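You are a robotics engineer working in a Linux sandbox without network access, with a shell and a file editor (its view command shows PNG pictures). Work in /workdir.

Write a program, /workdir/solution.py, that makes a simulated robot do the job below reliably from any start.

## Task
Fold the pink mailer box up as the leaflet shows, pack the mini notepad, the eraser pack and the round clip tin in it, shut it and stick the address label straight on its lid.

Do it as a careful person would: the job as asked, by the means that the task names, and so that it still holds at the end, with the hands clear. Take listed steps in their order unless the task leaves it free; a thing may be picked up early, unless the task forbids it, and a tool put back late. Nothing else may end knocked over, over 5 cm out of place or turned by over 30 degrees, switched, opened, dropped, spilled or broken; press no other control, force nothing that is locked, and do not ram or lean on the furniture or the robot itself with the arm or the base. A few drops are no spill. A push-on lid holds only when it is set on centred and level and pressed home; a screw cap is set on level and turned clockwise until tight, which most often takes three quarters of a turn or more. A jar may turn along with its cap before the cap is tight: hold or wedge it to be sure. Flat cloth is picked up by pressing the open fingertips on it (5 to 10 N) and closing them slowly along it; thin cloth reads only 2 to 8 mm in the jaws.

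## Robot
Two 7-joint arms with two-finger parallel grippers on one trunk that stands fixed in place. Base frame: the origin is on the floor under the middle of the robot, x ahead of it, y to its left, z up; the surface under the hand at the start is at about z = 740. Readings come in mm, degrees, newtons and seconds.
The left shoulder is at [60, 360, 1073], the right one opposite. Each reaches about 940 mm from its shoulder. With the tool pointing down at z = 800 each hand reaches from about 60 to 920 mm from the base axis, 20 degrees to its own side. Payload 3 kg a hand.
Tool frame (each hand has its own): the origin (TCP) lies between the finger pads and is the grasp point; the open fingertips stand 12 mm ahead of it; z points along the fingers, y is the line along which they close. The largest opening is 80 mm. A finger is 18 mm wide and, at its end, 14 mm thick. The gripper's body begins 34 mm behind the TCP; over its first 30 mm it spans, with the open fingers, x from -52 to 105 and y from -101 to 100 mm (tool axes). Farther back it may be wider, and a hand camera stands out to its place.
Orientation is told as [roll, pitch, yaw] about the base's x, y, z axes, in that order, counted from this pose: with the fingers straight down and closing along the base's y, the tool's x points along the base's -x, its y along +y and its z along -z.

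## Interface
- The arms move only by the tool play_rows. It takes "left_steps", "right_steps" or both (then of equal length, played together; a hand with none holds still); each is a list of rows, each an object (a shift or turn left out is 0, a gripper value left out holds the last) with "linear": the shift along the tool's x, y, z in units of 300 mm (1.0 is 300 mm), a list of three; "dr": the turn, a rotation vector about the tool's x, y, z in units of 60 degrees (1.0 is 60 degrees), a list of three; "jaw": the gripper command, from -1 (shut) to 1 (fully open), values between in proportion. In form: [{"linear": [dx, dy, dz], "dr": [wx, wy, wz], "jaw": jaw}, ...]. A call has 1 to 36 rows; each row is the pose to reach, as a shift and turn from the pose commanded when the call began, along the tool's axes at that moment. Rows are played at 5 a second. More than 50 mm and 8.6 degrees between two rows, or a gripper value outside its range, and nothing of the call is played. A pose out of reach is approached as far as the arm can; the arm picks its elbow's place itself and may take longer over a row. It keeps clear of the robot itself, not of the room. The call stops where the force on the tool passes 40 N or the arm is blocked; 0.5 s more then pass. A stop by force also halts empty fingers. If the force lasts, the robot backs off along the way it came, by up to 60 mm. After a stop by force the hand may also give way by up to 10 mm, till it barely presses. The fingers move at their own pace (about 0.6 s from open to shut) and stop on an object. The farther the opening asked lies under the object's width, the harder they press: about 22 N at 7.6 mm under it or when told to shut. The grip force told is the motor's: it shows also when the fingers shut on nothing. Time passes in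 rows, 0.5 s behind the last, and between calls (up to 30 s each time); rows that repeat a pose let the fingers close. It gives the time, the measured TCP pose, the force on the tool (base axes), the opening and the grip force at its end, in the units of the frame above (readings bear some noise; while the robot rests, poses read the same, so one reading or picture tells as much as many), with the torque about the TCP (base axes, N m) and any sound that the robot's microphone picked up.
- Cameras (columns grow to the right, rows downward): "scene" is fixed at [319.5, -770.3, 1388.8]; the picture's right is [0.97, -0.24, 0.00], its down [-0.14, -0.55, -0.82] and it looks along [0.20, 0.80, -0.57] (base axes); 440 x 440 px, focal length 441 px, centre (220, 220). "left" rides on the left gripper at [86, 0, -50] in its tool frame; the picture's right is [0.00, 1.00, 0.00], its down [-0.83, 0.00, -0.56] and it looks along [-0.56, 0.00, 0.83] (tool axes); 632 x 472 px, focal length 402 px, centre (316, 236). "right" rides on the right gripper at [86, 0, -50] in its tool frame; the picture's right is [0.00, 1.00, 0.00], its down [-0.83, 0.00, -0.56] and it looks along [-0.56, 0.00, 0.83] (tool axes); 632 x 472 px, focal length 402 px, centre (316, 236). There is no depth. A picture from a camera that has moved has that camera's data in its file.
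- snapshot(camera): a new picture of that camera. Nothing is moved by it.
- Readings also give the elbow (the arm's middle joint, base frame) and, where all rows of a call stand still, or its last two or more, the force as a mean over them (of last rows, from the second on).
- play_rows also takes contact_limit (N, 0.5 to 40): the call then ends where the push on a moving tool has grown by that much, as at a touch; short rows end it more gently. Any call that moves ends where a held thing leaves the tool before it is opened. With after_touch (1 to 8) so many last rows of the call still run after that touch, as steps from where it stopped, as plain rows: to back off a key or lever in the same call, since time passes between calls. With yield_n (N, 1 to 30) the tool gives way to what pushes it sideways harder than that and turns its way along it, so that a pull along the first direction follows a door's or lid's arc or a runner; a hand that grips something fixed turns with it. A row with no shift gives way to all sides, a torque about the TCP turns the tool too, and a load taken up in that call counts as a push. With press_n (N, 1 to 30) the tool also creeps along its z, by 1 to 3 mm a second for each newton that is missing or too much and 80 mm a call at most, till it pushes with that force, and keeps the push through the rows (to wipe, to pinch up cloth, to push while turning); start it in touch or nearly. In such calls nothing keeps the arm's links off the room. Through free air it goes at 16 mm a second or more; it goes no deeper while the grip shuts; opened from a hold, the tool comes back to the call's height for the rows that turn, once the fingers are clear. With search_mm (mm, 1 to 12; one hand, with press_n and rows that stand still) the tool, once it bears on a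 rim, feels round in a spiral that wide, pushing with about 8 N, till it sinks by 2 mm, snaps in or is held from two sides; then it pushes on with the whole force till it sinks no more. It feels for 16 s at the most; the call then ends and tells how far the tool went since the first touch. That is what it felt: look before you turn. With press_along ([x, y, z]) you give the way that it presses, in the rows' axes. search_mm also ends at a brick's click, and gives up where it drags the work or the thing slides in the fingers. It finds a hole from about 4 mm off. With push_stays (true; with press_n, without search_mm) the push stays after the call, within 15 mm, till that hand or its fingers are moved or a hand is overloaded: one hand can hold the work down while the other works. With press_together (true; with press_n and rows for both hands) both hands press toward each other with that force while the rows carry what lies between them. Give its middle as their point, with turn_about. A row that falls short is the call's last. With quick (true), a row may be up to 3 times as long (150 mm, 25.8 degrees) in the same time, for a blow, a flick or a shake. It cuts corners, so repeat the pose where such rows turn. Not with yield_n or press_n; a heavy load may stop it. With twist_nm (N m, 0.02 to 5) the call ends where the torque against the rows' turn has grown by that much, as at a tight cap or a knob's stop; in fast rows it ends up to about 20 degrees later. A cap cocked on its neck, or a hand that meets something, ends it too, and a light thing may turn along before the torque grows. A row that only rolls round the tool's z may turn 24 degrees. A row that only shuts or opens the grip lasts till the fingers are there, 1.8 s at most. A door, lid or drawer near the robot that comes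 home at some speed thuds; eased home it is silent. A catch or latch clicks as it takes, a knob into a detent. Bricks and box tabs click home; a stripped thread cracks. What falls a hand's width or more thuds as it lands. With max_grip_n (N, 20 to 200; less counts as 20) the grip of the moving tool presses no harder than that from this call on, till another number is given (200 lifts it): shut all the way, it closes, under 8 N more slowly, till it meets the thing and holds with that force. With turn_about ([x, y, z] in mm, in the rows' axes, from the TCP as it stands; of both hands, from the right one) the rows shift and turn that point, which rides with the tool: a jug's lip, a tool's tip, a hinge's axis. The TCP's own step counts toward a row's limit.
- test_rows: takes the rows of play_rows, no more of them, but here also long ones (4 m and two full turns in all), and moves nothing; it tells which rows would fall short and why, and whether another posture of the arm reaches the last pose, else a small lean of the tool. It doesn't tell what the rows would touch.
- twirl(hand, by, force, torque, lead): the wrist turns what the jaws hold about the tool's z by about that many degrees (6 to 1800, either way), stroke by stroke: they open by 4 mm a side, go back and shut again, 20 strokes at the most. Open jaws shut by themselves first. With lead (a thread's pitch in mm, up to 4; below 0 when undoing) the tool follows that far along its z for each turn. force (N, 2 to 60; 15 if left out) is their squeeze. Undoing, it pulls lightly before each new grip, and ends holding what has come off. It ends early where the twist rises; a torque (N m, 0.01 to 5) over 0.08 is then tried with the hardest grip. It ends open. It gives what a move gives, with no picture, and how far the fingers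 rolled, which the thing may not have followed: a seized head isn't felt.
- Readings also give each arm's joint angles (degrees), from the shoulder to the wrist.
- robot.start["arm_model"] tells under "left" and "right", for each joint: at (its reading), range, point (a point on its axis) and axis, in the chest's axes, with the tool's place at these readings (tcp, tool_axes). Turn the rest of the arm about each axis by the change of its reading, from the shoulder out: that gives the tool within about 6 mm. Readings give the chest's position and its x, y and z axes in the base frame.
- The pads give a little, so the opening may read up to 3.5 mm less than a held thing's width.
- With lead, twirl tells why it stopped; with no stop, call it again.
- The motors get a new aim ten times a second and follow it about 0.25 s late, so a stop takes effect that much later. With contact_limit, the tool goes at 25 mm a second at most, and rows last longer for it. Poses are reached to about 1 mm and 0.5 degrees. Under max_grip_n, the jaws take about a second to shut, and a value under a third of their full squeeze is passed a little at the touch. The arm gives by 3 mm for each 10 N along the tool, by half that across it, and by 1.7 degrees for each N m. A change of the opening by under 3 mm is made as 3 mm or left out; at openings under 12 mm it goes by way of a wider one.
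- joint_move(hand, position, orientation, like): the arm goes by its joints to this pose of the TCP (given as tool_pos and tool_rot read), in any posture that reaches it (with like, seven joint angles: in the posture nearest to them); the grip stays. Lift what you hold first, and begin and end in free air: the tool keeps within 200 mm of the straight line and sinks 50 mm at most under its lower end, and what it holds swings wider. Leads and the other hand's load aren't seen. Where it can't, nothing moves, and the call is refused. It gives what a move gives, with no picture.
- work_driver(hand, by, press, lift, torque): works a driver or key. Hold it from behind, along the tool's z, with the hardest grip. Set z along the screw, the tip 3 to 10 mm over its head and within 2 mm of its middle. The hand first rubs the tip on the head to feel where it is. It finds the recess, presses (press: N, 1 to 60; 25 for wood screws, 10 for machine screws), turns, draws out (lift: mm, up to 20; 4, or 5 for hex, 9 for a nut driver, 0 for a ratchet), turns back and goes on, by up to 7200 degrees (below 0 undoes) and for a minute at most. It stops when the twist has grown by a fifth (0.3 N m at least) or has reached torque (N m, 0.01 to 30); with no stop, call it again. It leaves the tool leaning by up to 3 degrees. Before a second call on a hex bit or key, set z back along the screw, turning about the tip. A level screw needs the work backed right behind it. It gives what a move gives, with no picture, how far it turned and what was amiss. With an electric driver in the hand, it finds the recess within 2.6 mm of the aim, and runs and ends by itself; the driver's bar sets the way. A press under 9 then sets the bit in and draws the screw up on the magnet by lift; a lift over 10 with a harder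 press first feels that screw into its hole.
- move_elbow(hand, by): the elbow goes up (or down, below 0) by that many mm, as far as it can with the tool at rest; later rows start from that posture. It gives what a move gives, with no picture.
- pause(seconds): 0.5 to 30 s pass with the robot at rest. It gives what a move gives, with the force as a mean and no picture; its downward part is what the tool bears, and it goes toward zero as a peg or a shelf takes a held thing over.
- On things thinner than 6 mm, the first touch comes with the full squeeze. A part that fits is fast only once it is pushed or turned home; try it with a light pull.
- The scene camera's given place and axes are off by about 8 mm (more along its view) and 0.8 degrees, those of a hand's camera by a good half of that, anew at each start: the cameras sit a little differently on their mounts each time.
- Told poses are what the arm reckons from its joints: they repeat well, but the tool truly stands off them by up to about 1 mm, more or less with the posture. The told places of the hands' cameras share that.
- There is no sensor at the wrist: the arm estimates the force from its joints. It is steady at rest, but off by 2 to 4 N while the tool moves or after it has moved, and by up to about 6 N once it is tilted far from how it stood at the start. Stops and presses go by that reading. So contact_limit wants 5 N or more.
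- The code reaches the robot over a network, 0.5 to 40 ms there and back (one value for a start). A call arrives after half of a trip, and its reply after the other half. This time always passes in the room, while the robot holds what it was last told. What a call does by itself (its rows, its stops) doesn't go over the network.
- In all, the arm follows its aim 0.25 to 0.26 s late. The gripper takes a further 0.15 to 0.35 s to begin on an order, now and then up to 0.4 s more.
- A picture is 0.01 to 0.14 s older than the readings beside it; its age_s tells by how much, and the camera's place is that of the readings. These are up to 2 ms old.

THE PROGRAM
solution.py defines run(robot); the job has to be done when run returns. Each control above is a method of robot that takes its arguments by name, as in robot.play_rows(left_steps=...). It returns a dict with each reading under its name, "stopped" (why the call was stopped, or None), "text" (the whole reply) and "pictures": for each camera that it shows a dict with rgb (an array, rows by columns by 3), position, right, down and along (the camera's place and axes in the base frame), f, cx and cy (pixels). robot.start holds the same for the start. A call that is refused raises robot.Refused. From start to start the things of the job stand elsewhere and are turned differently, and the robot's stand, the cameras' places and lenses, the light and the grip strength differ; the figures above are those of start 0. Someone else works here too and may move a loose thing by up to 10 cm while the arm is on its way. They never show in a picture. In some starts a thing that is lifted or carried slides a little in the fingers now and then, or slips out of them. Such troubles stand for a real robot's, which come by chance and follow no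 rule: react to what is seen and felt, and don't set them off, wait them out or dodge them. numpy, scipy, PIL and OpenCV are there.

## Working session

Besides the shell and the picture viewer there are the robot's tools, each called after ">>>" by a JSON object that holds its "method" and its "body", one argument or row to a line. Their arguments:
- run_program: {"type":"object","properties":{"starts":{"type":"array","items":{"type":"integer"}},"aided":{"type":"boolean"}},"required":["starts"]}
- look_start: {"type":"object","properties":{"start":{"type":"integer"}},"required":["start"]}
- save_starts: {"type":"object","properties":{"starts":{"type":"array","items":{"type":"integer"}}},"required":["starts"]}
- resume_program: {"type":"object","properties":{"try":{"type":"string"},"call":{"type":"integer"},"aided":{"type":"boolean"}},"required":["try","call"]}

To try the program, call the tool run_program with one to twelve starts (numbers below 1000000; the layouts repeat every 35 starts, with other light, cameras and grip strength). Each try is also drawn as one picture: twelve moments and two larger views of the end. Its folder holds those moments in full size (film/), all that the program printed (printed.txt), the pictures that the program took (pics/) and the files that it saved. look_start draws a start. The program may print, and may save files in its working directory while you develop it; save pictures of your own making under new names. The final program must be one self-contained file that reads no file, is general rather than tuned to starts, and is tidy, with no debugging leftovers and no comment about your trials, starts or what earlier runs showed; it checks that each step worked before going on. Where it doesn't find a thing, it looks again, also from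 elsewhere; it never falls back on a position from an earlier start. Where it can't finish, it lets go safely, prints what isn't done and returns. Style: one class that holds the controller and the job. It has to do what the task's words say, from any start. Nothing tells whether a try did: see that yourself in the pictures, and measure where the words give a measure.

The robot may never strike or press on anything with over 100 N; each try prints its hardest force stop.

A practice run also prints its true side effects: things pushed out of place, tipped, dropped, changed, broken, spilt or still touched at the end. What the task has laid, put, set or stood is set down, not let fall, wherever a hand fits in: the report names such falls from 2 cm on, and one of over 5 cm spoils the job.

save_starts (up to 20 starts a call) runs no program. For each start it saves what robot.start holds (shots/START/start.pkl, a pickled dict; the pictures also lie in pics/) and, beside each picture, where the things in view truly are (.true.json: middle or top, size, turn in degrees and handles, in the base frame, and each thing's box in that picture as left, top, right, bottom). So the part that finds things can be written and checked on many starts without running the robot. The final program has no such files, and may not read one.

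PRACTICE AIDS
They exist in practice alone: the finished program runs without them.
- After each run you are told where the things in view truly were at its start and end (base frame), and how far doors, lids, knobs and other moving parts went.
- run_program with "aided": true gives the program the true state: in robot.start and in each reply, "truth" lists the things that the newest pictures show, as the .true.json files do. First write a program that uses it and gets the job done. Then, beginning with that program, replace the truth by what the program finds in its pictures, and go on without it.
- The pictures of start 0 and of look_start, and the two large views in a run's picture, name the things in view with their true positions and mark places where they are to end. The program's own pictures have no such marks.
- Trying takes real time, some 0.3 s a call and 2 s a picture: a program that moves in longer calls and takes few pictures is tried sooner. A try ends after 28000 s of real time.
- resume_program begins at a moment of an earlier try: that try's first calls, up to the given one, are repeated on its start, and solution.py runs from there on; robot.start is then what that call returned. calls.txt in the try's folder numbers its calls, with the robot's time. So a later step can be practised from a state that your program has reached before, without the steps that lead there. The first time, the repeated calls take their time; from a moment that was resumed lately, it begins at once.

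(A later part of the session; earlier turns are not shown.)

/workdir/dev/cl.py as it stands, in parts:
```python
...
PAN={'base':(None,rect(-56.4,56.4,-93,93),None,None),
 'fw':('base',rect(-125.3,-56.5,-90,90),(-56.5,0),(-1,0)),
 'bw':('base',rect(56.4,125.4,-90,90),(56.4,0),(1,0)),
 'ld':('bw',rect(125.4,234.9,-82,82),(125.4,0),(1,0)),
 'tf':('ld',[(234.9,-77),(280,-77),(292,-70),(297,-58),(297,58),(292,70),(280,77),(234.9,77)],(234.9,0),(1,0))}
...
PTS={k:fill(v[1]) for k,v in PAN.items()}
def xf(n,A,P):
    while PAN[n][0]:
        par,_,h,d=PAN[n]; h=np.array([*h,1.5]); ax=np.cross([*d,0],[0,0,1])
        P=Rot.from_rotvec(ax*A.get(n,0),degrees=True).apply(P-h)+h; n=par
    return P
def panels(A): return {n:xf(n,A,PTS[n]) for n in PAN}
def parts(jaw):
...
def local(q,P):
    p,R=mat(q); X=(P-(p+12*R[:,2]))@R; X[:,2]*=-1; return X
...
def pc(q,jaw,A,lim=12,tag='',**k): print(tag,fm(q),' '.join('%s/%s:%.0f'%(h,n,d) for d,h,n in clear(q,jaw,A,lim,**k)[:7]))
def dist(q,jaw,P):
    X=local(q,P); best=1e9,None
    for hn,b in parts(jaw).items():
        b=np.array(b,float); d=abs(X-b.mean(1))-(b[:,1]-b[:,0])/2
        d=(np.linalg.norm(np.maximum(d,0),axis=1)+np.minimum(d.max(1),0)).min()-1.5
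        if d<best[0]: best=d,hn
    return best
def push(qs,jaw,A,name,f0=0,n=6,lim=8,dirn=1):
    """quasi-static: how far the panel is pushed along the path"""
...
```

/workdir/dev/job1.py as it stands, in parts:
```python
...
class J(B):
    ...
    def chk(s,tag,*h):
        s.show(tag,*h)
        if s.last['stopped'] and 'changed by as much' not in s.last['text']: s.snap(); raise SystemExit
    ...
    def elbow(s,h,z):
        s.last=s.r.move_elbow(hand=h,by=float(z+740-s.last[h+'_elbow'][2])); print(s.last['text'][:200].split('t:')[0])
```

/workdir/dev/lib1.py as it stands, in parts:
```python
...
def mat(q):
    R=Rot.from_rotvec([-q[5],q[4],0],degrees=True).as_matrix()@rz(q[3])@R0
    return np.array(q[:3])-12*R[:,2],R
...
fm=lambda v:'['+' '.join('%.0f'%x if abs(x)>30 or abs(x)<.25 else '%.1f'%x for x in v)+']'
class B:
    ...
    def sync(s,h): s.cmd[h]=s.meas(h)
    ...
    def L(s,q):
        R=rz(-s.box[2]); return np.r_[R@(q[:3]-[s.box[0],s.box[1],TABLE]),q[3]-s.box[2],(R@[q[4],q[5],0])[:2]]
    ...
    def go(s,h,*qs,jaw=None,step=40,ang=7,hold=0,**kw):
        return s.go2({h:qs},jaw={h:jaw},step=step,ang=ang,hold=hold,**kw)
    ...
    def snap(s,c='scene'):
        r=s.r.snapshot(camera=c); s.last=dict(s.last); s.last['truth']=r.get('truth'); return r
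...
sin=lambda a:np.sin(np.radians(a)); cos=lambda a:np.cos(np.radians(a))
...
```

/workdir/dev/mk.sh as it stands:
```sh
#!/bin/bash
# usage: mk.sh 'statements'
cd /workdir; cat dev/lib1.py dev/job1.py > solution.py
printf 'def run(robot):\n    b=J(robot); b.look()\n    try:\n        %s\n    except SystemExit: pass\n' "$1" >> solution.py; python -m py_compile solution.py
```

>>> {"method": "resume_program", "body": {
  "try": "029_start0",
  "call": 115,
  "aided": true
}}

```text
start 0: the program ran to its end; ended at 217 s after 14 calls; force stops 1, the hardest at 40 N; side effects: order box right dust is still touched; order box left inner is still touched; order box right back ear is still touched; picture: runs/032_start0/film.png
truly, at the start (base frame, mm): pink mailer box middle [461.0, -8.0, 741.0], turned -100.0 degrees; mini notepad middle [459.0, 330.0, 748.0], turned -101.0 degrees; pink mailer box inside top [464.0, -9.0, 743.0], turned -100.0 degrees; eraser pack middle [623.0, 186.0, 748.0], turned -102.0 degrees; round clip tin middle [407.0, 236.0, 748.0], turned 23.0 degrees; address label middle [624.0, -355.0, 815.0], turned -104.0 degrees; pink mailer box right lid wing middle [619.0, -146.0, 741.0], turned to 0.0 degrees (shut 90.0, open 0.0); pink mailer box right back ear middle [528.0, -137.0, 741.0], turned to 0.0 degrees (shut 90.0, open 0.0); pink mailer box lid middle [638.0, -40.0, 741.0], turned to -0.0 degrees (shut 90.0, open 0.0); pink mailer box right outer wall middle [438.0, -134.0, 741.0], turned to -0.0 degrees (shut 90.0, open 0.0); pink mailer box back wall middle [550.0, -24.0, 741.0], turned to -0.0 degrees (shut 90.0, open 0.0); pink mailer box right wall top middle [431.0, -171.0, 741.0], turned to 0.0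 degrees (shut 90.0, open 0.0); label feeder middle [666.0, -365.0, 777.0], turned -104.0 degrees; pink mailer box right inner wall middle [424.0, -208.0, 741.0], turned to 0.0 degrees (shut 90.0, open 0.0); pink mailer box tuck flap middle [722.0, -56.0, 741.0], turned to -0.0 degrees (shut 90.0, open 0.0); pink mailer box right front ear middle [352.0, -105.0, 741.0], turned to -0.0 degrees (shut 90.0, open 0.0)
truly, at the end (base frame, mm): pink mailer box middle [423.0, 15.0, 756.0], turned -107.0 degrees; eraser pack middle [623.0, 186.0, 748.0], turned -102.0 degrees; round clip tin middle [396.0, 239.0, 748.0], turned 25.0 degrees; address label middle [624.0, -355.0, 815.0], turned -104.0 degrees; pink mailer box left inner wall middle [483.0, 208.0, 742.0], turned to 3.1 degrees (shut 90.0, open 0.0); pink mailer box left wall top middle [472.0, 173.0, 742.0], turned to 2.7 degrees (shut 90.0, open 0.0); pink mailer box right back ear middle [429.0, -99.0, 798.0], turned to 39.0 degrees (shut 90.0, open 0.0); pink mailer box left outer wall middle [461.0, 137.0, 746.0], turned to -1.5 degrees (shut 90.0, open 0.0); pink mailer box right outer wall middle [385.0, -107.0, 763.0], turned to -5.9 degrees (shut 90.0, open 0.0); pink mailer box right wall top middle [373.0, -143.0, 762.0], turned to 0.8 degrees (shut 90.0, open 0.0); pink mailer box left back ear middle [511.0, 110.0, 781.0], turned to -1.5 degrees (shut 90.0, open 0.0); pink mailer box left front ear middle [398.0, 145.0, 780.0], turned to -1.1 degrees (shut 90.0, open 0.0); pink mailer box right inner wall middle [362.0, -179.0, 762.0], turned to 0.9 degrees (shut 90.0, open 0.0); pink mailer box right front ear middle [329.0, -74.0, 798.0], turned to -1.2 degrees (shut 90.0, open 0.0); pink mailer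 box back wall middle [476.0, 1.0, 791.0], turned to 91.4 degrees (shut 90.0, open 0.0); pink mailer box left lid wing middle [505.0, 111.0, 871.0], turned to 0.1 degrees (shut 90.0, open 0.0)
truly, parts that move: pink mailer box right lid wing turns from 90 (shut) to 0 (open) degrees: 0 at the start, -9.2 to 1.9 on the way, -9.2 at the end; pink mailer box right back ear turns from 90 (shut) to 0 (open) degrees: 0 at the start, -0.8 to 51.6 on the way, 39 at the end; pink mailer box lid turns from 90 (shut) to 0 (open) degrees: -0 at the start, -0 to 5 on the way, 5 at the end; pink mailer box right outer wall turns from 90 (shut) to 0 (open) degrees: -0 at the start, -16.5 to -0 on the way, -5.9 at the end; pink mailer box back wall turns from 90 (shut) to 0 (open) degrees: -0 at the start, -0 to 98.2 on the way, 91.4 at the end; pink mailer box right wall top turns from 90 (shut) to 0 (open) degrees: 0 at the start, 0 to 3.3 on the way, 0.8 at the end; pink mailer box right inner wall turns from 90 (shut) to 0 (open) degrees: 0 at the start, 0 to 2.9 on the way, 0.9 at the end; pink mailer box tuck flap turns from 90 (shut) to 0 (open) degrees: -0 at the start, -0 to -0 on the way, -0 at the end
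205.7 pre r [-20.1 -191 150 20.0 0 0] F[-1.0 1.2 -1.4] w0 g17 j35,36,-5 e640 box[439 -9.0 742],-12,0

207.9 elb r [-20.0 -190 150 20.0 -0 0] F[-2.6 0.4 0.9] w0 g17 j84,91,-33 e350 box[439 -9.0 742],-12,0
210.2 b0 r [95 -139 42 28.1 -23.9 -34] F[2.3 1.8 -0.5] w0 g17 j147,69,-72 e370 l [-5.4 196 5.5 271 -0.4 18.0] F[-5.4 -2.8 23.5] w66 g1 j44,14,-124 e581 bw=75 box[439 -9.0 742],-12,0
211.8 b30 r [64 -133 48 28.1 -24.0 -34] F[1.6 -1.2 -0.8] w0 g17 j148,66,-70 e382 l [-5.4 196 5.5 271 -0.4 18.0] F[-5.6 -2.1 23.5] w66 g1 j44,14,-124 e581 bw=88 rbe=18 box[439 -9.0 742],-12,0
213.1 b60 r [46 -116 53 27.9 -24.0 -34] F[0.9 -5.8 0] w0 g17 j148,62,-68 e392 l [-5.5 196 5.5 271 -0.4 18.0] F[-5.0 -2.0 22.5] w66 g1 j44,14,-124 e581 bw=98 low=2 rbe=43 rlw=2 row=-5 box[439 -8.0 748],-12,3
215.1 b85 r [30 -115 57 19.2 -20.0 -17.4] F[6.0 -11.4 5.6] w0 g18 j123,49,-45 e420 l [-5.9 196 5.4 270 -0 17.8] F[-6.4 2.2 25.0] w66 g1 j43,14,-125 e581 low=2 lwt=2 rbe=52 riw=3 rlw=-7 row=-16 rwt=3 box[435 -7.0 753],-13,5
   | stopped in row 6 (left hand): the force on the tool passed its limit at 40 N (the readings are from after the stop); the commanded pose is now the measured one
216.8 b125 r [28.3 -106 59 11.8 -16.9 -11.4] F[0 5.3 -2.3] w0 g17 j110,47,-30 e434 l [-5.4 199 6.1 270 -0 17.6] F[-2.7 -2.3 0.3] w66 g0 j43,14,-124 e582 bw=92 liw=3 low=-2 lwt=3 rbe=39 rlw=-9 row=-6 box[423 15.0 756],-17,4
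```

```bash
cd /workdir; cat > /tmp/t.py <<'E'
import sys; sys.path.insert(0,'/workdir/dev')
from cl import *
for bw in(75,80,85):
  A=dict(fw=80,bw=bw,ld=5)
  for q in([0,90,4,0,12,0],[-5,80,4,0,14,0],[0,70,4,0,12,0]):
    pc(q,66,A,12,tag=bw)
E
python /tmp/t.py
```

```text
75 [0 90 4.0 0 12.0 0] tip+1/low:-1 tip-1/base:-0 tip+1/table:2 tip-1/table:2 block/lbe:3 block/bw:3 block/ld:3
75 [-5.0 80 4.0 0 14.0 0] tip-1/base:-1 tip+1/low:-1 tip+1/table:2 tip-1/table:2 wrist/tf:2 block/ld:5 block/llw:5
75 [0 70 4.0 0 12.0 0] tip+1/low:-1 tip-1/base:-0 tip+1/table:2 tip-1/table:2 block/bw:3 block/ld:3 block/llw:3
80 [0 90 4.0 0 12.0 0] wrist/tf:-15 wrist/ld:-8 wrist/llw:-7 block/ld:-4 block/llw:-4 block/bw:-2 block/lbe:-2
80 [-5.0 80 4.0 0 14.0 0] wrist/tf:-19 wrist/ld:-9 wrist/llw:-8 block/ld:-2 block/llw:-2 tip-1/base:-1 tip+1/low:-1
80 [0 70 4.0 0 12.0 0] wrist/tf:-15 wrist/ld:-8 wrist/llw:-7 block/ld:-4 block/llw:-4 block/bw:-2 tip+1/low:-1
85 [0 90 4.0 0 12.0 0] wrist/tf:-33 wrist/ld:-23 wrist/llw:-22 block/ld:-10 block/llw:-10 block/bw:-8 block/lbe:-8
85 [-5.0 80 4.0 0 14.0 0] wrist/tf:-38 wrist/ld:-25 wrist/llw:-23 block/ld:-8 block/llw:-8 block/bw:-6 block/lbe:-6
85 [0 70 4.0 0 12.0 0] wrist/tf:-36 wrist/ld:-23 wrist/llw:-22 block/ld:-10 block/bw:-8 block/llw:-7 tip+1/low:-1
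```

```bash
cd /workdir; python - <<'E'
s=open('dev/job1.py').read()
s+="""    def basehold(s,y=85):
        W=s.W; h='left'; q=s.L(s.cmd[h])
        s.go(h,W(0,200,150,q[3],0,10),W(-10,200,150,q[3]//360*360+360*(q[3]%360>180),0,0),jaw=66); s.sync(h); s.cmd[h][3]=(s.cmd[h][3]+180)%360-180
        s.elbow(h,420)
        s.go(h,W(-10,y,130,0,0,0),W(-6,y,60,0,5,0),W(-2,y,15,0,10,0),step=20); s.chk('basehold',h)
        s.hold(h,W(-2,y,5,0,10,0),25); s.snap(); s.chk('basehold',h)
"""
open('dev/job1.py','w').write(s)
E
dev/mk.sh "b.go('right',b.W(-40,-190,150,20,0,0)); b.basehold(); b.ears(-1); b.look()"
```

```text
(no output)
```

>>> {"method": "resume_program", "body": {
  "try": "029_start0",
  "call": 115,
  "aided": true
}}

```text
start 0: the program ran to its end; ended at 233 s after 21 calls; force stops 1, the hardest at 42 N; side effects: order box right dust is still touched; order box right back ear is still touched; order box left side is still touched; picture: runs/033_start0/film.png
truly, at the start (base frame, mm): pink mailer box middle [461.0, -8.0, 741.0], turned -100.0 degrees; mini notepad middle [459.0, 330.0, 748.0], turned -101.0 degrees; pink mailer box inside top [464.0, -9.0, 743.0], turned -100.0 degrees; eraser pack middle [623.0, 186.0, 748.0], turned -102.0 degrees; round clip tin middle [407.0, 236.0, 748.0], turned 23.0 degrees; address label middle [624.0, -355.0, 815.0], turned -104.0 degrees; pink mailer box right lid wing middle [619.0, -146.0, 741.0], turned to 0.0 degrees (shut 90.0, open 0.0); pink mailer box right back ear middle [528.0, -137.0, 741.0], turned to 0.0 degrees (shut 90.0, open 0.0); pink mailer box lid middle [638.0, -40.0, 741.0], turned to -0.0 degrees (shut 90.0, open 0.0); pink mailer box right outer wall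 middle [438.0, -134.0, 741.0], turned to -0.0 degrees (shut 90.0, open 0.0); pink mailer box back wall middle [550.0, -24.0, 741.0], turned to -0.0 degrees (shut 90.0, open 0.0); pink mailer box right wall top middle [431.0, -171.0, 741.0], turned to 0.0 degrees (shut 90.0, open 0.0); label feeder middle [666.0, -365.0, 777.0], turned -104.0 degrees; pink mailer box right inner wall middle [424.0, -208.0, 741.0], turned to 0.0 degrees (shut 90.0, open 0.0); pink mailer box tuck flap middle [722.0, -56.0, 741.0], turned to -0.0 degrees (shut 90.0, open 0.0); pink mailer box right front ear middle [352.0, -105.0, 741.0], turned to -0.0 degrees (shut 90.0, open 0.0)
truly, at the end (base frame, mm): pink mailer box middle [449.0, 15.0, 742.0], turned -101.0 degrees; pink mailer box inside top [453.0, 14.0, 744.0], turned -101.0 degrees; eraser pack middle [623.0, 186.0, 748.0], turned -102.0 degrees; round clip tin middle [396.0, 239.0, 748.0], turned 25.0 degrees; address label middle [624.0, -355.0, 815.0], turned -104.0 degrees; pink mailer box right back ear middle [470.0, -82.0, 781.0], turned to 85.9 degrees (shut 90.0, open 0.0); pink mailer box left outer wall middle [474.0, 141.0, 741.0], turned to 0.4 degrees (shut 90.0, open 0.0); pink mailer box right outer wall middle [424.0, -110.0, 743.0], turned to -0.1 degrees (shut 90.0, open 0.0); pink mailer box right lid wing middle [489.0, -85.0, 868.0], turned to 68.7 degrees (shut 90.0, open 0.0); pink mailer box left back ear middle [535.0, 116.0, 773.0], turned to -0.8 degrees (shut 90.0, open 0.0); pink mailer box left front ear middle [410.0, 141.0, 774.0], turned to -1.2 degrees (shut 90.0, open 0.0); pink mailer box right wall top middle [417.0, -147.0, 743.0], turned to -0.0 degrees (shut 90.0, open 0.0); pink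 mailer box right front ear middle [365.0, -85.0, 776.0], turned to -1.2 degrees (shut 90.0, open 0.0); pink mailer box back wall middle [512.0, 3.0, 776.0], turned to 76.8 degrees (shut 90.0, open 0.0); pink mailer box front wall middle [388.0, 28.0, 776.0], turned to 80.2 degrees (shut 90.0, open 0.0); pink mailer box left wall top middle [482.0, 178.0, 742.0], turned to 0.5 degrees (shut 90.0, open 0.0)
truly, parts that move: pink mailer box right lid wing turns from 90 (shut) to 0 (open) degrees: 0 at the start, 0 to 68.7 on the way, 68.7 at the end; pink mailer box right back ear turns from 90 (shut) to 0 (open) degrees: 0 at the start, -0.8 to 86 on the way, 85.9 at the end; pink mailer box lid turns from 90 (shut) to 0 (open) degrees: -0 at the start, -0 to 5 on the way, 5 at the end; pink mailer box right outer wall turns from 90 (shut) to 0 (open) degrees: -0 at the start, -0.1 to -0 on the way, -0.1 at the end; pink mailer box back wall turns from 90 (shut) to 0 (open) degrees: -0 at the start, -0 to 83.2 on the way, 76.8 at the end; pink mailer box right wall top turns from 90 (shut) to 0 (open) degrees: 0 at the start, 0 to 0 on the way, -0 at the end; pink mailer box right inner wall turns from 90 (shut) to 0 (open) degrees: 0 at the start, 0 to 0 on the way, -0 at the end; pink mailer box tuck flap turns from 90 (shut) to 0 (open) degrees: -0 at the start, -0 to -0 on the way, -0 at the end

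217.0 basehold l [-2.6 85 15.0 -0 10.1 -0] F[-1.6 0.7 -0.9] w66 g0 j-58,50,60 e491 bw=75 fw=80 ld=5 box[439 -8.0 742],-12,0
219.8 basehold l [-2.0 85 4.5 -0 9.7 -0] F[-7.1 5.5 24.1] w66 g0 j-59,48,60 e485 bw=75 fw=80 ld=5 box[439 -9.0 741],-12,0
220.7 pre r [-20.0 -189 151 19.8 0 -0] F[-1.0 2.2 -0] w0 g17 j34,36,-4 e641 bw=75 fw=80 ld=5 box[439 -9.0 741],-12,0

222.9 elb r [-19.8 -189 150 19.8 -0 -0] F[-1.6 0.8 -1.0] w0 g17 j83,91,-33 e355 bw=75 fw=80 ld=5 box[439 -9.0 741],-12,0
225.3 b0 r [95 -139 42 28.0 -24.1 -34] F[0.4 2.3 -1.3] w0 g17 j147,68,-72 e373 l [-1.9 85 4.5 -0 9.7 0] F[-7.0 3.2 25.8] w66 g0 j-59,48,60 e485 bw=75 fw=80 box[439 -9.0 741],-12,0
226.8 b30 r [64 -134 48 27.8 -24.4 -34] F[2.0 -3.8 -1.8] w0 g17 j148,65,-71 e389 l [-1.9 85 4.6 -0 9.7 0] F[-7.5 3.9 25.9] w66 g0 j-59,48,60 e485 bw=83 fw=80 rbe=24 rlw=5 box[439 -9.0 742],-12,0
228.2 b60 r [45 -113 52 27.8 -24.4 -34] F[1.6 -1.2 -2.9] w0 g17 j148,61,-69 e395 l [-1.8 85 4.7 -0 9.7 0.3] F[-6.6 3.4 22.8] w66 g0 j-59,48,60 e485 bw=81 fw=80 rbe=65 rlw=41 box[439 -9.0 742],-12,0
230.2 b85 r [26.7 -109 53 20.0 -19.1 -16.2] F[0 -2.3 1.7] w0 g17 j120,48,-44 e423 l [-1.8 85 4.5 -0 9.6 0] F[-7.1 3.5 25.3] w66 g0 j-60,48,60 e486 bw=83 fw=80 rbe=84 rlw=64 box[439 -9.0 741],-12,0
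   | stopped in row 9 (right hand): the force on the tool passed its limit at 42 N (the readings are from after the stop) (hand on the other arm); the commanded pose is now the measured one
232.7 b125 r [24.0 -88 57 5.3 -14.7 -7.0] F[-1.2 0 0.6] w10 g0 j100,46,-16 e441 l [3.4 93 6.4 3.3 12.4 2.2] F[-0.9 2.3 0.4] w66 g1 j-56,49,59 e480 bw=77 fw=80 rbe=86 rlw=69 box[449 15.0 742],-11,0
```

```bash
cd /workdir; cat >> dev/cl.py <<'E'
def ep(th,end,sg,f,r,e,b):
    a=np.array([end*cos(th),0,sin(th)]); n=np.array([-end*sin(th),0,cos(th)]); o=np.array([0,sg,0.])
    return np.array([end*56.4,sg*90,1.5])+r*a+e*(cos(f)*o+sin(f)*n)-b*(cos(f)*n-sin(f)*o)
def tab(q,jaw):
    p,R=mat(q); tip=p+12*R[:,2]
    return min((np.array([[x,y,-z] for x in b[0] for y in b[1] for z in b[2]])@R.T+tip)[:,2].min() for b in parts(jaw).values())
def handpts(q,jaw,st=8):
    p,R=mat(q); tip=p+12*R[:,2]; P=[]
    for b in parts(jaw).values():
        g=np.stack(np.meshgrid(*[np.linspace(l,h,int((h-l)/st)+2) for l,h in b]),-1).reshape(-1,3)
        b=np.array(b); P.append(g[((g==b[:,0])|(g==b[:,1])).any(1)])
    return (np.vstack(P)*[1,1,-1])@R.T+tip
def at(P,K,o):
    """pose with orientation o whose hand point K=(u,v,s) lies at P"""
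    R=mat(np.r_[0,0,0,o])[1]; return np.r_[P-R@[K[0],K[1],-K[2]],o]
E
cat > /tmp/t.py <<'E'
import sys; sys.path.insert(0,'/workdir/dev')
from cl import *
import itertools
W=[]
for bw in(75,79,84):
    pn=panels(dict(fw=80,bw=bw,ld=5,rfe=81)); W.append(np.vstack([pn[k][::2] for k in('rlw','ld','rfe','fw','bw')]))
W=np.vstack(W); W=W[W[:,1]<-20][::2]
res=[]
for jaw in(0,40,80):
 for yaw,lx,ly in itertools.product((0,10,20,30,45,60),(-15,-22,-30,-38),(-14,-22,-30,-38)):
    o=(yaw,lx,ly); qs=[at(ep(79,1,-1,f,47,52.5,1.5),(6,jaw/2+14,9),o) for f in(-8,0,15,30,45)]
    t=min(tab(q,jaw) for q in qs)
    if t<12: continue
    R=mat(qs[0])[1]; psi=np.degrees(np.arctan2(R[1,1],-R[0,1]))
    res.append((min(dist(q,jaw,W) for q in qs),jaw,o,round(t),round(psi),fm(qs[1])))
for r in sorted(res)[::-1][:25]: print(r)
E
time python /tmp/t.py
```

```text
((np.float64(3.192092249993025), 'block'), 80, (60, -38, -30), 19, 37, '[115 -165 60 60 -38 -30.0]')
((np.float64(1.5020278413201393), 'body2'), 80, (45, -38, -22), 20, 49, '[110 -176 55 45 -38 -22.0]')
((np.float64(1.40905213429098), 'body2'), 80, (45, -30, -30), 13, 45, '[112 -173 45 45 -30.0 -30.0]')
((np.float64(1.3623062447557563), 'block'), 40, (45, -30, -30), 13, 45, '[98 -159 45 45 -30.0 -30.0]')
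((np.float64(-2.6338423130535915), 'block'), 80, (60, -30, -30), 23, 34, '[117 -164 54 60 -30.0 -30.0]')
((np.float64(-2.782581607502742), 'body'), 40, (45, -38, -22), 17, 49, '[97 -161 51 45 -38 -22.0]')
((np.float64(-2.796657277222373), 'body2'), 40, (30, -38, -14), 20, 62, '[92 -168 48 30.0 -38 -14.0]')
((np.float64(-2.7966572772223763), 'body2'), 80, (30, -38, -14), 23, 62, '[101 -185 50 30.0 -38 -14.0]')
((np.float64(-3.3705191214456143), 'body2'), 80, (45, -22, -30), 18, 43, '[113 -172 39 45 -22.0 -30.0]')
((np.float64(-3.3705191214456285), 'body2'), 40, (45, -22, -30), 20, 43, '[98 -158 41 45 -22.0 -30.0]')
((np.float64(-3.4768915026373897), 'body2'), 80, (20, -38, -14), 17, 70, '[95 -190 44 20.0 -38 -14.0]')
((np.float64(-3.476891502637404), 'body2'), 40, (20, -38, -14), 17, 70, '[88 -171 44 20.0 -38 -14.0]')
((np.float64(-3.588034250782222), 'body2'), 80, (45, -38, -14), 35, 50, '[108 -177 59 45 -38 -14.0]')
((np.float64(-3.7837439185001145), 'body'), 0, (20, -30, -30), 12, 64, '[82 -149 40 20.0 -30.0 -30.0]')
((np.float64(-3.874482447284631), 'body2'), 80, (45, -30, -22), 28, 47, '[111 -175 49 45 -30.0 -22.0]')
((np.float64(-4.208608994991883), 'block'), 40, (60, -38, -30), 13, 37, '[100 -154 55 60 -38 -30.0]')
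((np.float64(-4.320532856084263), 'block'), 80, (60, -38, -22), 34, 37, '[114 -166 63 60 -38 -22.0]')
((np.float64(-4.436847639852893), 'body'), 40, (10, -38, -14), 13, 78, '[84 -173 40 10.0 -38 -14.0]')
((np.float64(-4.436847639852893), 'body'), 0, (10, -38, -14), 15, 78, '[80 -154 43 10.0 -38 -14.0]')
((np.float64(-4.58027963281225), 'block'), 40, (45, -30, -22), 26, 47, '[98 -160 47 45 -30.0 -22.0]')
((np.float64(-4.710621716543162), 'body2'), 80, (30, -30, -22), 20, 59, '[103 -183 40 30.0 -30.0 -22.0]')
((np.float64(-4.710621716543173), 'body2'), 40, (30, -30, -22), 21, 59, '[93 -166 42 30.0 -30.0 -22.0]')
((np.float64(-4.911265547266275), 'block'), 0, (45, -15, -38), 15, 40, '[83 -143 40 45 -15.0 -38]')
((np.float64(-5.175983154609318), 'block'), 0, (20, -38, -14), 17, 70, '[81 -152 44 20.0 -38 -14.0]')
((np.float64(-5.288527738474933), 'block'), 40, (60, -30, -30), 19, 34, '[101 -153 51 60 -30.0 -30.0]')
real	0m5.224s
user	0m5.153s
sys	0m0.181s
```

```bash
cd /workdir; cat > /tmp/t.py <<'E'
import sys; sys.path.insert(0,'/workdir/dev')
from cl import *
import itertools
W=[]
for bw in(75,79,84):
    pn=panels(dict(fw=80,bw=bw,ld=5)); W.append(np.vstack([pn[k][::2] for k in('rlw','ld','bw')]))
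W=np.vstack(W); W=W[W[:,1]<-20][::2]
pn=panels(dict(fw=80,rfe=78)); Fr=np.vstack([pn['rfe'],pn['fw']])[::3]; Fr=Fr[Fr[:,2]>25]
H=handpts(np.array([-2,85,4,0,10,0.]),66,10)
def D(q,jaw,P,names=None):
    X=local(q,P); o=1e9
    for hn,b in parts(jaw).items():
        if names and hn not in names: continue
        b=np.array(b,float); d=abs(X-b.mean(1))-(b[:,1]-b[:,0])/2
        o=min(o,(np.linalg.norm(np.maximum(d,0),axis=1)+np.minimum(d.max(1),0)).min()-1.5)
    return o
def pose(f,o,jaw):
    R=mat(np.r_[0,0,0,o])[1]
    m=ep(79,1,-1,f,0,0,-1)-ep(79,1,-1,f,0,0,0)
    k=np.clip((f-20)/40,0,1)
    K=np.array([6,jaw/2+14,9])*(1-k)+k*np.array([9 if R[:,0]@m>0 else -9,jaw/2+14,0])*[0,1,1]
    return at(ep(79,1,-1,f,47-5*k,52.5-9*k,1.5+4*k),K,o)
res=[]
for jaw in(40,60,80):
 for yaw,lx,ly in itertools.product((35,45,55,65),(-30,-36,-42),(-18,-24,-30)):
    o=np.array((yaw,lx,ly)); qs=[pose(f,o,jaw) for f in(-8,0,15,30,45,60)]
    t=min(tab(q,jaw) for q in qs)
    if t<14: continue
    R=mat(qs[0])[1]; psi=np.degrees(np.arctan2(R[1,1],-R[0,1]))
    bl=min(D(q,jaw,W,['block']) for q in qs); bo=min(D(q,jaw,W,['body','body2','wrist']) for q in qs); fr=min(D(q,jaw,Fr) for q in qs)
    res.append((round(min(bl-4,bo+3,fr),1),fm([bl,bo,fr,t,psi]),jaw,fm(o)))
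for r in sorted(res)[::-1][:10]: print(r)
res=[]
for jaw in(60,80):
 for yaw,lx,ly in itertools.product((0,15,30,45),(-12,-20,-28,-36),(0,-10,-20,-30)):
    o=np.array((yaw,lx,ly)); qs=[pose(f,o,jaw) for f in(85,100,115,130)]
    t=min(tab(q,jaw) for q in qs)
    if t<14: continue
    bl=min(D(q,jaw,W,['block']) for q in qs); bo=min(D(q,jaw,W,['body','body2','wrist']) for q in qs); fr=min(D(q,jaw,Fr) for q in qs); ho=D(qs[-1],jaw,H)
    res.append((round(min(bl-4,bo+3,fr,ho-10),1),fm([bl,bo,fr,t,ho]),jaw,fm(o)))
for r in sorted(res)[::-1][:12]: print(r)
E
time python /tmp/t.py
```

```text
(np.float64(1.9), '[5.9 1.4 6.1 18.7 48]', 80, '[45 -36 -24.0]')
(np.float64(0.4), '[7.3 -2.3 0.4 22.3 57]', 80, '[35 -36 -18.0]')
(np.float64(0.4), '[4.4 6.2 10.2 15.4 40]', 80, '[55 -36 -30.0]')
(np.float64(-0.2), '[6.0 -3.2 9.1 18.8 54]', 80, '[35 -30.0 -24.0]')
(np.float64(-0.2), '[3.9 -3.2 5.5 19.2 54]', 60, '[35 -30.0 -24.0]')
(np.float64(-1.0), '[4.9 1.7 -1.0 23.4 51]', 80, '[45 -42 -18.0]')
(np.float64(-1.4), '[2.6 1.4 0 17.4 48]', 60, '[45 -36 -24.0]')
(np.float64(-2.8), '[2.2 -2.3 -2.8 21.4 57]', 60, '[35 -36 -18.0]')
(np.float64(-2.8), '[11.7 2.4 -2.8 14.7 58]', 80, '[35 -42 -18.0]')
(np.float64(-3.0), '[2.4 -6.0 5.6 29.9 56]', 80, '[35 -30.0 -18.0]')
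(np.float64(-2.3), '[2.1 24.0 19.6 28.3 7.7]', 80, '[0 -20.0 -10.0]')
(np.float64(-2.3), '[11.9 33 12.9 27.5 7.7]', 80, '[0 -28.0 -10.0]')
(np.float64(-2.7), '[22.2 41 6.2 22.2 7.3]', 80, '[0 -36 -10.0]')
(np.float64(-2.8), '[1.2 9.3 2.6 22.9 12.7]', 80, '[30.0 -36 -20.0]')
(np.float64(-3.1), '[9.9 30 9.5 16.7 6.9]', 60, '[0 -28.0 -20.0]')
(np.float64(-3.5), '[0.5 22.5 16.0 17.3 7.8]', 60, '[0 -20.0 -20.0]')
(np.float64(-4.2), '[2.8 -7.2 -3.9 31 8.6]', 60, '[45 -36 -20.0]')
(np.float64(-4.3), '[-0.3 17.0 13.1 27.6 6.1]', 60, '[15.0 -28.0 -20.0]')
(np.float64(-4.5), '[9.0 25.8 6.9 15.5 5.5]', 60, '[15.0 -36 -20.0]')
(np.float64(-4.8), '[4.6 9.3 2.6 22.8 5.2]', 60, '[30.0 -36 -20.0]')
(np.float64(-5.1), '[-1.1 -7.2 -3.9 33 14.5]', 80, '[45 -36 -20.0]')
(np.float64(-5.2), '[9.5 25.9 8.4 30 4.8]', 80, '[15.0 -36 -10.0]')
real	0m3.402s
user	0m3.521s
sys	0m0.072s
```

```bash
cd /workdir; cat > /tmp/t.py <<'E'
import sys; sys.path.insert(0,'/workdir/dev')
from cl import *
import itertools
TH=68
W=[]
for bw in(TH-3,TH+3):
    pn=panels(dict(fw=80,bw=bw,ld=3)); W.append(np.vstack([pn[k][::2] for k in('rlw','ld','bw')]))
W=np.vstack(W); W=W[W[:,1]<-20][::2]
pn=panels(dict(fw=80,rfe=78)); Fr=np.vstack([pn['rfe'],pn['fw']])[::3]; Fr=Fr[Fr[:,2]>25]
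H=handpts(np.array([15,100,4,0,10,0.]),76,10)
def D(q,jaw,P,names=None):
    X=local(q,P); o=1e9
    for hn,b in parts(jaw).items():
        if names and hn not in names: continue
        b=np.array(b,float); d=abs(X-b.mean(1))-(b[:,1]-b[:,0])/2
        o=min(o,(np.linalg.norm(np.maximum(d,0),axis=1)+np.minimum(d.max(1),0)).min()-1.5)
    return o
def pose(f,o,jaw=0):
    k=np.clip((f-20)/40,0,1)
    K=np.array([3,jaw/2+14,9])*(1-k)+k*np.array([0,jaw/2+14,0])
    return at(ep(TH,1,-1,f,47-5*k,52.5-9*k,1.5+4*k),K,o)
res=[]; jaw=0
for yaw,lx,ly in itertools.product((20,30,40),(-22,-28,-34,-40),(-8,-14,-20,-26)):
    o=np.array((yaw,lx,ly)); qs=[pose(f,o,jaw) for f in(-8,0,15,30,45,60)]
    t=min(tab(q,jaw) for q in qs)
    if t<14: continue
    R=mat(qs[0])[1]; psi=np.degrees(np.arctan2(R[1,1],-R[0,1]))
    bl=min(D(q,jaw,W,['block']) for q in qs); bo=min(D(q,jaw,W,['body','body2','wrist']) for q in qs); fr=min(D(q,jaw,Fr) for q in qs)
    res.append((round(min(bl-2,bo+3,fr),1),fm([bl,bo,fr,t,psi]),jaw,fm(o)))
for r in sorted(res)[::-1][:14]: print(r)
res=[]
for yaw,lx,ly in itertools.product((-15,0,15,30,45),(-12,-20,-28,-36),(0,-10,-20,-30)):
    o=np.array((yaw,lx,ly)); qs=[pose(f,o,jaw) for f in(85,100,122)]
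    t=min(tab(q,jaw) for q in qs)
    if t<14: continue
    bl=min(D(q,jaw,W,['block']) for q in qs); bo=min(D(q,jaw,W,['body','body2','wrist']) for q in qs); fr=min(D(q,jaw,Fr) for q in qs); ho=D(qs[-1],jaw,H)
    res.append((round(min(bl-4,bo+3,fr,ho-10),1),fm([bl,bo,fr,t,ho]),jaw,fm(o)))
for r in sorted(res)[::-1][:10]: print(r)
for bw in(64,68,72): pc(np.array([15,100,4,0,10,0.]),76,dict(fw=80,bw=bw,ld=3),tag=bw)
E
time python /tmp/t.py
```

```text
(np.float64(3.6), '[5.6 8.0 24.0 14.4 65]', 0, '[20.0 -28.0 -26.0]')
(np.float64(2.1), '[4.1 3.5 30 23.6 66]', 0, '[20.0 -22.0 -26.0]')
(np.float64(-2.0), '[0 5.8 22.4 21.5 67]', 0, '[20.0 -28.0 -20.0]')
(np.float64(-2.2), '[-0 0.6 28.5 26.0 67]', 0, '[20.0 -22.0 -20.0]')
(np.float64(-3.1), '[-1.1 5.5 24.2 22.5 57]', 0, '[30.0 -22.0 -26.0]')
(np.float64(-4.2), '[-2.2 11.6 -4.0 14.4 64]', 0, '[30.0 -40 -8.0]')
(np.float64(-4.5), '[-2.5 12.4 -3.5 14.2 52]', 0, '[40 -34 -20.0]')
(np.float64(-6.2), '[-4.2 11.4 4.8 14.9 49]', 0, '[40 -28.0 -26.0]')
(np.float64(-6.3), '[-4.3 9.8 3.8 19.2 62]', 0, '[30.0 -34 -14.0]')
(np.float64(-6.3), '[-4.3 8.4 14.5 18.0 70]', 0, '[20.0 -34 -14.0]')
(np.float64(-6.3), '[-4.3 4.2 20.9 28.5 69]', 0, '[20.0 -28.0 -14.0]')
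(np.float64(-7.2), '[-5.2 6.6 13.2 22.4 48]', 0, '[40 -22.0 -26.0]')
(np.float64(-7.6), '[-5.6 6.6 12.5 22.8 71]', 0, '[20.0 -34 -8.0]')
(np.float64(-7.9), '[-5.9 2.1 21.5 28.1 58]', 0, '[30.0 -22.0 -20.0]')
(np.float64(14.0), '[29.8 19.2 18.2 26.4 24.0]', 0, '[30.0 -28.0 -30.0]')
(np.float64(10.4), '[18.5 12.7 25.3 39 20.4]', 0, '[30.0 -20.0 -30.0]')
(np.float64(9.4), '[13.4 31 18.5 31 25.4]', 0, '[-15.0 -12.0 -30.0]')
(np.float64(7.8), '[16.7 26.1 16.4 38 17.8]', 0, '[15.0 -20.0 -30.0]')
(np.float64(7.0), '[44 26.5 9.8 28.1 17.0]', 0, '[30.0 -36 -20.0]')
(np.float64(6.4), '[27.2 34 14.1 30.0 16.4]', 0, '[15.0 -28.0 -30.0]')
(np.float64(6.2), '[38 40 11.3 15.3 16.2]', 0, '[15.0 -36 -30.0]')
(np.float64(6.1), '[36 3.1 8.9 27.8 38]', 0, '[45 -28.0 -30.0]')
(np.float64(5.7), '[23.4 43 5.7 23.7 22.1]', 0, '[-15.0 -20.0 -30.0]')
(np.float64(5.7), '[18.4 37 5.7 28.6 17.6]', 0, '[0 -20.0 -30.0]')
64 [15.0 100 4.0 0 10.0 0] tip+1/low:-0 tip-1/base:-0 block/bw:1 block/lbe:1 tip+1/table:2 tip-1/table:2 block/ld:5
68 [15.0 100 4.0 0 10.0 0] block/lbe:-3 block/bw:-2 tip+1/low:-0 tip-1/base:-0 block/ld:0 block/llw:1 tip+1/table:2
72 [15.0 100 4.0 0 10.0 0] block/lbe:-6 block/bw:-6 block/llw:-4 block/ld:-0 tip+1/low:-0 tip-1/base:-0 tip+1/table:2
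real	0m3.253s
user	0m3.067s
sys	0m0.282s
```

```bash
cd /workdir; cat > /tmp/t.py <<'E'
import sys; sys.path.insert(0,'/workdir/dev')
from cl import *
TH=79; jaw=int(sys.argv[1])
def edge(n,A,st=3):
    poly=np.array(PAN[n][1],float); P=[]
    for a,b in zip(poly,np.roll(poly,-1,0)):
        k=int(np.linalg.norm(b-a)/st)+1; P+=[a+(b-a)*i/k for i in range(k)]
    P=np.array(P); return xf(n,A,np.vstack([np.c_[P,np.full(len(P),1.5)],PTS[n][::23]]))
W=np.vstack([edge(n,dict(bw=b,ld=4),st) for b in(76,79,82) for n,st in(('rlw',3),('ld',12))]); W=W[W[:,1]<-20]
Fr=np.vstack([edge(n,dict(fw=80,rfe=78),5) for n in('rfe','fw')]); Fr=Fr[Fr[:,2]>25]
H=handpts(np.array([0,100,4,0,10,0.]),76,14); H=H[(H[:,1]<70)&(H[:,2]<220)]
PB=parts(jaw); BX={k:np.array(v,float) for k,v in PB.items()}
COR=np.array([[x,y,-z] for b in PB.values() for x in b[0] for y in b[1] for z in b[2]])
def D(X,names):
    o=1e9
    for n in names:
        b=BX[n]; d=abs(X-b.mean(1))-(b[:,1]-b[:,0])/2
        o=min(o,(np.linalg.norm(np.maximum(d,0),axis=1)+np.minimum(d.max(1),0)).min()-1.5)
    return o
FS=[-8,20,45,70,120]
def pose(f,v):
    o=[np.interp(f,FS,v[i::4]) for i in range(3)]; r=np.interp(f,FS,v[3::4]); k=np.clip((f-20)/40,0,1)
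    return at(ep(TH,1,-1,f,r,52.5-9*k,1.5+4*k),np.array([3*(1-k),jaw/2+14,9*(1-k)]),o)
def ev(v):
    out=[]
    for f in(-8,5,20,32,45,57,70,90,120):
        q=pose(f,v); R=mat(q)[1]; L=lambda P:(P-q[:3])@R*[1,1,-1]; X=L(W)
        psi=np.degrees(np.arctan2(R[1,1],-R[0,1]))
        out.append([D(X,['block']),D(X,['body','body2','wrist']),D(L(Fr),['body','body2','cam','rod','tip-1']),(COR@R[2]).min()+q[2],D(L(H),['body','body2','wrist']) if f>80 else 99,psi-max(f,0)])
    return np.array(out)
def cost(v):
    e=ev(v); m=np.c_[e[:,0]-4,e[:,1]+3,e[:,2],e[:,3]-8,e[:,4]-6,(60-e[:,5])+10]
    return 2*np.log(np.exp(-m/2).sum())+.01*np.abs(np.diff(v.reshape(-1,4),axis=0)).sum()
rng=np.random.default_rng(0); mu=np.tile([30,-30,-28,45.],5); sg=np.tile([12,7,7,3.],5)
for it in range(45):
    V=mu+sg*rng.standard_normal((60,20)); V[:,3::4]=V[:,3::4].clip(34,[49,49,47,44,44]); c=np.array([cost(v) for v in V]); E=V[np.argsort(c)[:12]]
    sg=.8*sg+.2*np.sqrt(((E-mu)**2).mean(0)); mu=E.mean(0)
print(jaw,cost(mu)); print(mu.reshape(-1,4)); print(ev(mu)); [print(f,fm(pose(f,mu))) for f in FS]
E
(python /tmp/t.py 0 > /tmp/o0; python /tmp/t.py 40 >>/tmp/o0) & python /tmp/t.py 80; wait; cat /tmp/o0
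```

```text
80 -7.129923333172188
[[ 50.4 -33.2 -26.9  48. ]
 [ 25.5 -27.7 -17.5  47. ]
 [ 17.9 -28.3 -18.3  44.3]
 [  6.5 -28.3 -12.2  42.3]
 [  3.5 -30.6  -4.1  43.2]]
[[ 16.7   6.7  41.   18.8  99.   42.6]
 [ 21.   10.3  30.9  24.2  99.   46.7]
 [ 24.4  15.2  20.8  32.   99.   43.4]
 [ 23.4  22.4  17.6  31.   99.   34.4]
 [ 21.6  29.1  17.8  28.3  99.   24.7]
 [ 20.1  33.6  19.   29.6  99.   18.2]
 [ 21.2  39.1  18.2  30.   99.   11.2]
 [ 23.3  43.2  16.1  36.   50.5  -6.9]
 [ 22.3  41.8  15.8  43.   24.2 -34.1]]
-8 [120 -172 50 50 -33 -26.9]
20 [80 -184 41 25.5 -27.7 -17.5]
45 [56 -175 41 17.9 -28.3 -18.3]
70 [34 -163 42 6.5 -28.3 -12.2]
120 [28.8 -127 50 3.5 -31 -4.1]
0 -1.772275598057633
[[ 29.1 -23.5 -34.9  48.7]
 [  5.8 -26.6 -29.   46.6]
 [  3.2 -31.7 -25.8  44.5]
 [ 11.3 -29.9 -24.3  42.7]
 [ 29.5 -29.1 -27.5  43. ]]
[[ 12.3   0.9  30.7  13.4  99.   54.6]
 [ 14.3   7.3  35.6  19.9  99.   59.8]
 [ 18.4  15.6  37.3  21.2  99.   57.1]
 [ 14.   25.9  31.   24.7  99.   46.3]
 [ 17.1  35.   25.6  25.7  99.   34.6]
 [ 19.8  38.8  22.3  27.8  99.   19.6]
 [ 20.5  40.3  18.3  29.4  99.    3.3]
 [ 20.2  36.2  13.6  27.7  29.  -23.2]
 [ 17.3  14.5  11.   24.4  18.  -62.6]]
-8 [88 -147 39 29.1 -23.5 -35]
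20 [58 -148 39 5.8 -26.6 -29.0]
45 [40 -137 44 3.2 -32 -25.8]
70 [30 -123 47 11.3 -29.9 -24.3]
120 [32 -85 49 29.5 -29.1 -27.5]
40 -4.081669890301981
[[ 36.3 -30.7 -25.8  48.5]
 [ 15.7 -26.1 -21.6  47.5]
 [  7.8 -30.3 -20.7  44. ]
 [  7.3 -30.2 -19.   42.4]
 [  4.7 -29.3 -19.3  43.4]]
[[ 13.1   3.   20.   15.7  99.   52.8]
 [ 16.2   8.6  19.6  20.4  99.   55.6]
 [ 20.   14.9  26.7  25.4  99.   50.5]
 [ 18.3  24.3  24.4  25.7  99.   41.9]
 [ 19.   33.4  22.   25.2  99.   32.5]
 [ 18.9  37.8  20.5  27.8  99.   21. ]
 [ 21.6  41.3  17.8  29.1  99.    8.4]
 [ 22.8  42.8  15.6  29.6  41.5 -10.7]
 [ 16.3  36.2  11.9  28.6  19.6 -39.3]]
-8 [101 -164 41 36 -31 -25.8]
20 [67 -167 38 15.7 -26.1 -21.6]
45 [45 -157 39 7.8 -30 -20.7]
70 [33 -142 42 7.3 -30 -19.0]
120 [30 -105 42 4.7 -29.3 -19.3]
```

```bash
cd /workdir; cat > /tmp/t.py <<'E'
import sys; sys.path.insert(0,'/workdir/dev')
from cl import *
H={'H':handpts(np.array([0,100,4,0,10,0.]),76,10)}
def pose(th,end,f,r,e,K,o): return at(ep(th,end,-1,f,r,e,1.5),K,o)
import cl
oc=cl.clear
cl.clear=lambda q,j,A,l: oc(q,j,A,l,extra=H)
print('front')
qs=[pose(80,-1,f,r,e,K,o) for f,r,e,K,o in((-14,30,44,(-9,50,0),(0,-18,-10)),(0,30,44,(-9,50,0),(0,-18,-10)),(25,30,46,(-9,54,0),(0,-18,-10)),(50,30,46,(-9,54,0),(0,-16,-10)),(75,30,46,(-9,54,0),(0,-10,-12)),(100,30,44,(4,54,0),(0,-6,-12)),(118,30,44,(9,54,0),(0,-4,-12)),(132,30,44,(9,54,0),(0,-4,-12)))]
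push(qs,80,dict(fw=80,bw=77,ld=5),'rfe',lim=22)
print('back')
FS=[-8,20,45,70,120,135]; V=np.array([[50,-33,-27,48],[26,-28,-18,47],[18,-28,-18,44],[7,-28,-12,42],[3,-30,-5,43],[3,-30,-5,43]])
def pose2(f):
    o=[np.interp(f,FS,V[:,i]) for i in range(3)]; r=np.interp(f,FS,V[:,3]); k=np.clip((f-20)/40,0,1)
    return at(ep(79,1,-1,f,r,52.5-9*k,1.5+4*k),np.array([3*(1-k),54,9*(1-k)]),o)
push([pose2(-8)+[4,-25,5,0,0,0]]+[pose2(f) for f in(-8,5,20,32,45,57,70,90,110,122,132)],80,dict(fw=80,bw=79,ld=4,rfe=78),'rbe',lim=22)
E
python /tmp/t.py | cut -c1-150
```

```text
front
   0 [-81 -181 17.6 0 -18.0 -10.0] tip-1/table:6 tip+1/rfe:11 mid+1/rfe:13 top+1/rfe:14 body/fw:16 body/rfe:17 tip-1/riw:20
   1 [-70 -183 19.5 0 -18.0 -10.0] tip+1/rfe:1 mid+1/rfe:3 top+1/rfe:5 tip-1/table:7 tip-1/riw:13 body/fw:14 body/rfe:16
  25 [-51 -185 22.2 0 -18.0 -10.0] tip+1/rfe:0 mid+1/rfe:1 top+1/rfe:4 tip-1/riw:9 tip-1/table:10 body/fw:11 body/rfe:13
  51 [-35 -174 25.3 0 -16.0 -10.0] mid+1/rfe:1 tip+1/rfe:1 top+1/rfe:2 body/fw:8 body/rfe:10 tip-1/riw:11 tip-1/table:14
  77 [-26.1 -156 26.0 0 -10.0 -12.0] mid+1/rfe:1 top+1/rfe:1 tip+1/rfe:2 tip-1/riw:10 body/rfe:13 tip-1/table:13 body/fw:16
 103 [-14.1 -137 27.8 0 -6.0 -12.0] mid+1/rfe:0 tip+1/rfe:1 top+1/rfe:4 tip-1/riw:13 body/rfe:14 tip-1/table:16 tip-1/rwt:17
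 118 [-13.3 -124 27.3 0 -4.0 -12.0] mid+1/rfe:0 tip+1/rfe:0 top+1/rfe:6 tip-1/riw:13 tip-1/rwt:14 body/rfe:14 tip-1/row:15
 132 [-19.0 -115 26.3 0 -4.0 -12.0] tip+1/rfe:0 mid+1/rfe:1 top+1/rfe:6 tip-1/rwt:12 tip-1/riw:12 tip-1/row:12 body/rfe:13
back
   0 [124 -198 54 50 -33 -27.0] 
   3 [120 -173 49 50 -33 -27.0] mid+1/rbe:0 tip+1/rbe:5 body2/rlw:10 body/rlw:11 top+1/rbe:12 cam/table:18 block/rlw:22
  13 [102 -180 45 39 -31 -22.8] mid+1/rbe:0 tip+1/rbe:4 top+1/rbe:14 body2/rlw:15 body/rlw:16
  21 [80 -184 41 26.0 -28.0 -18.0] tip+1/rbe:0 mid+1/rbe:3 top+1/rbe:17 body/rfe:21 body2/rlw:21 body/rlw:22
  34 [68 -180 41 22.2 -28.0 -18.0] tip+1/rbe:1 mid+1/rbe:3 top+1/rbe:17 body/rfe:17
  46 [56 -175 41 18.0 -28.0 -18.0] tip+1/rbe:1 mid+1/rbe:3 top+1/rbe:17 body/rfe:18 body2/rfe:22
  57 [45 -170 42 12.7 -28.0 -15.1] tip+1/rbe:1 mid+1/rbe:4 top+1/rbe:18 body/rfe:19
  68 [35 -163 43 7.0 -28.0 -12.0] tip+1/rbe:0 mid+1/rbe:4 top+1/rbe:18 body/rfe:18 top+1/rfe:20 body2/rfe:22
  85 [28.4 -149 46 5.4 -28.8 -9.2] tip+1/rbe:0 mid+1/rbe:4 body/rfe:16 top+1/rfe:17 mid+1/rfe:17 top+1/rbe:18 tip+1/rfe:19
 108 [27.2 -134 48 3.8 -29.6 -6.4] tip+1/rbe:0 mid+1/rbe:7 body/rfe:15 top+1/rfe:18 mid+1/rfe:18 body2/rfe:19 top+1/rbe:20
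 122 [29.2 -125 48 3.0 -30.0 -5.0] tip+1/rbe:0 mid+1/rbe:9 body/rfe:16 body2/rfe:18
 132 [33 -119 48 3.0 -30.0 -5.0] tip+1/rbe:0 mid+1/rbe:10 body/rfe:16 body/H:17 body2/H:18 body2/rfe:19 cam/rfe:20
```

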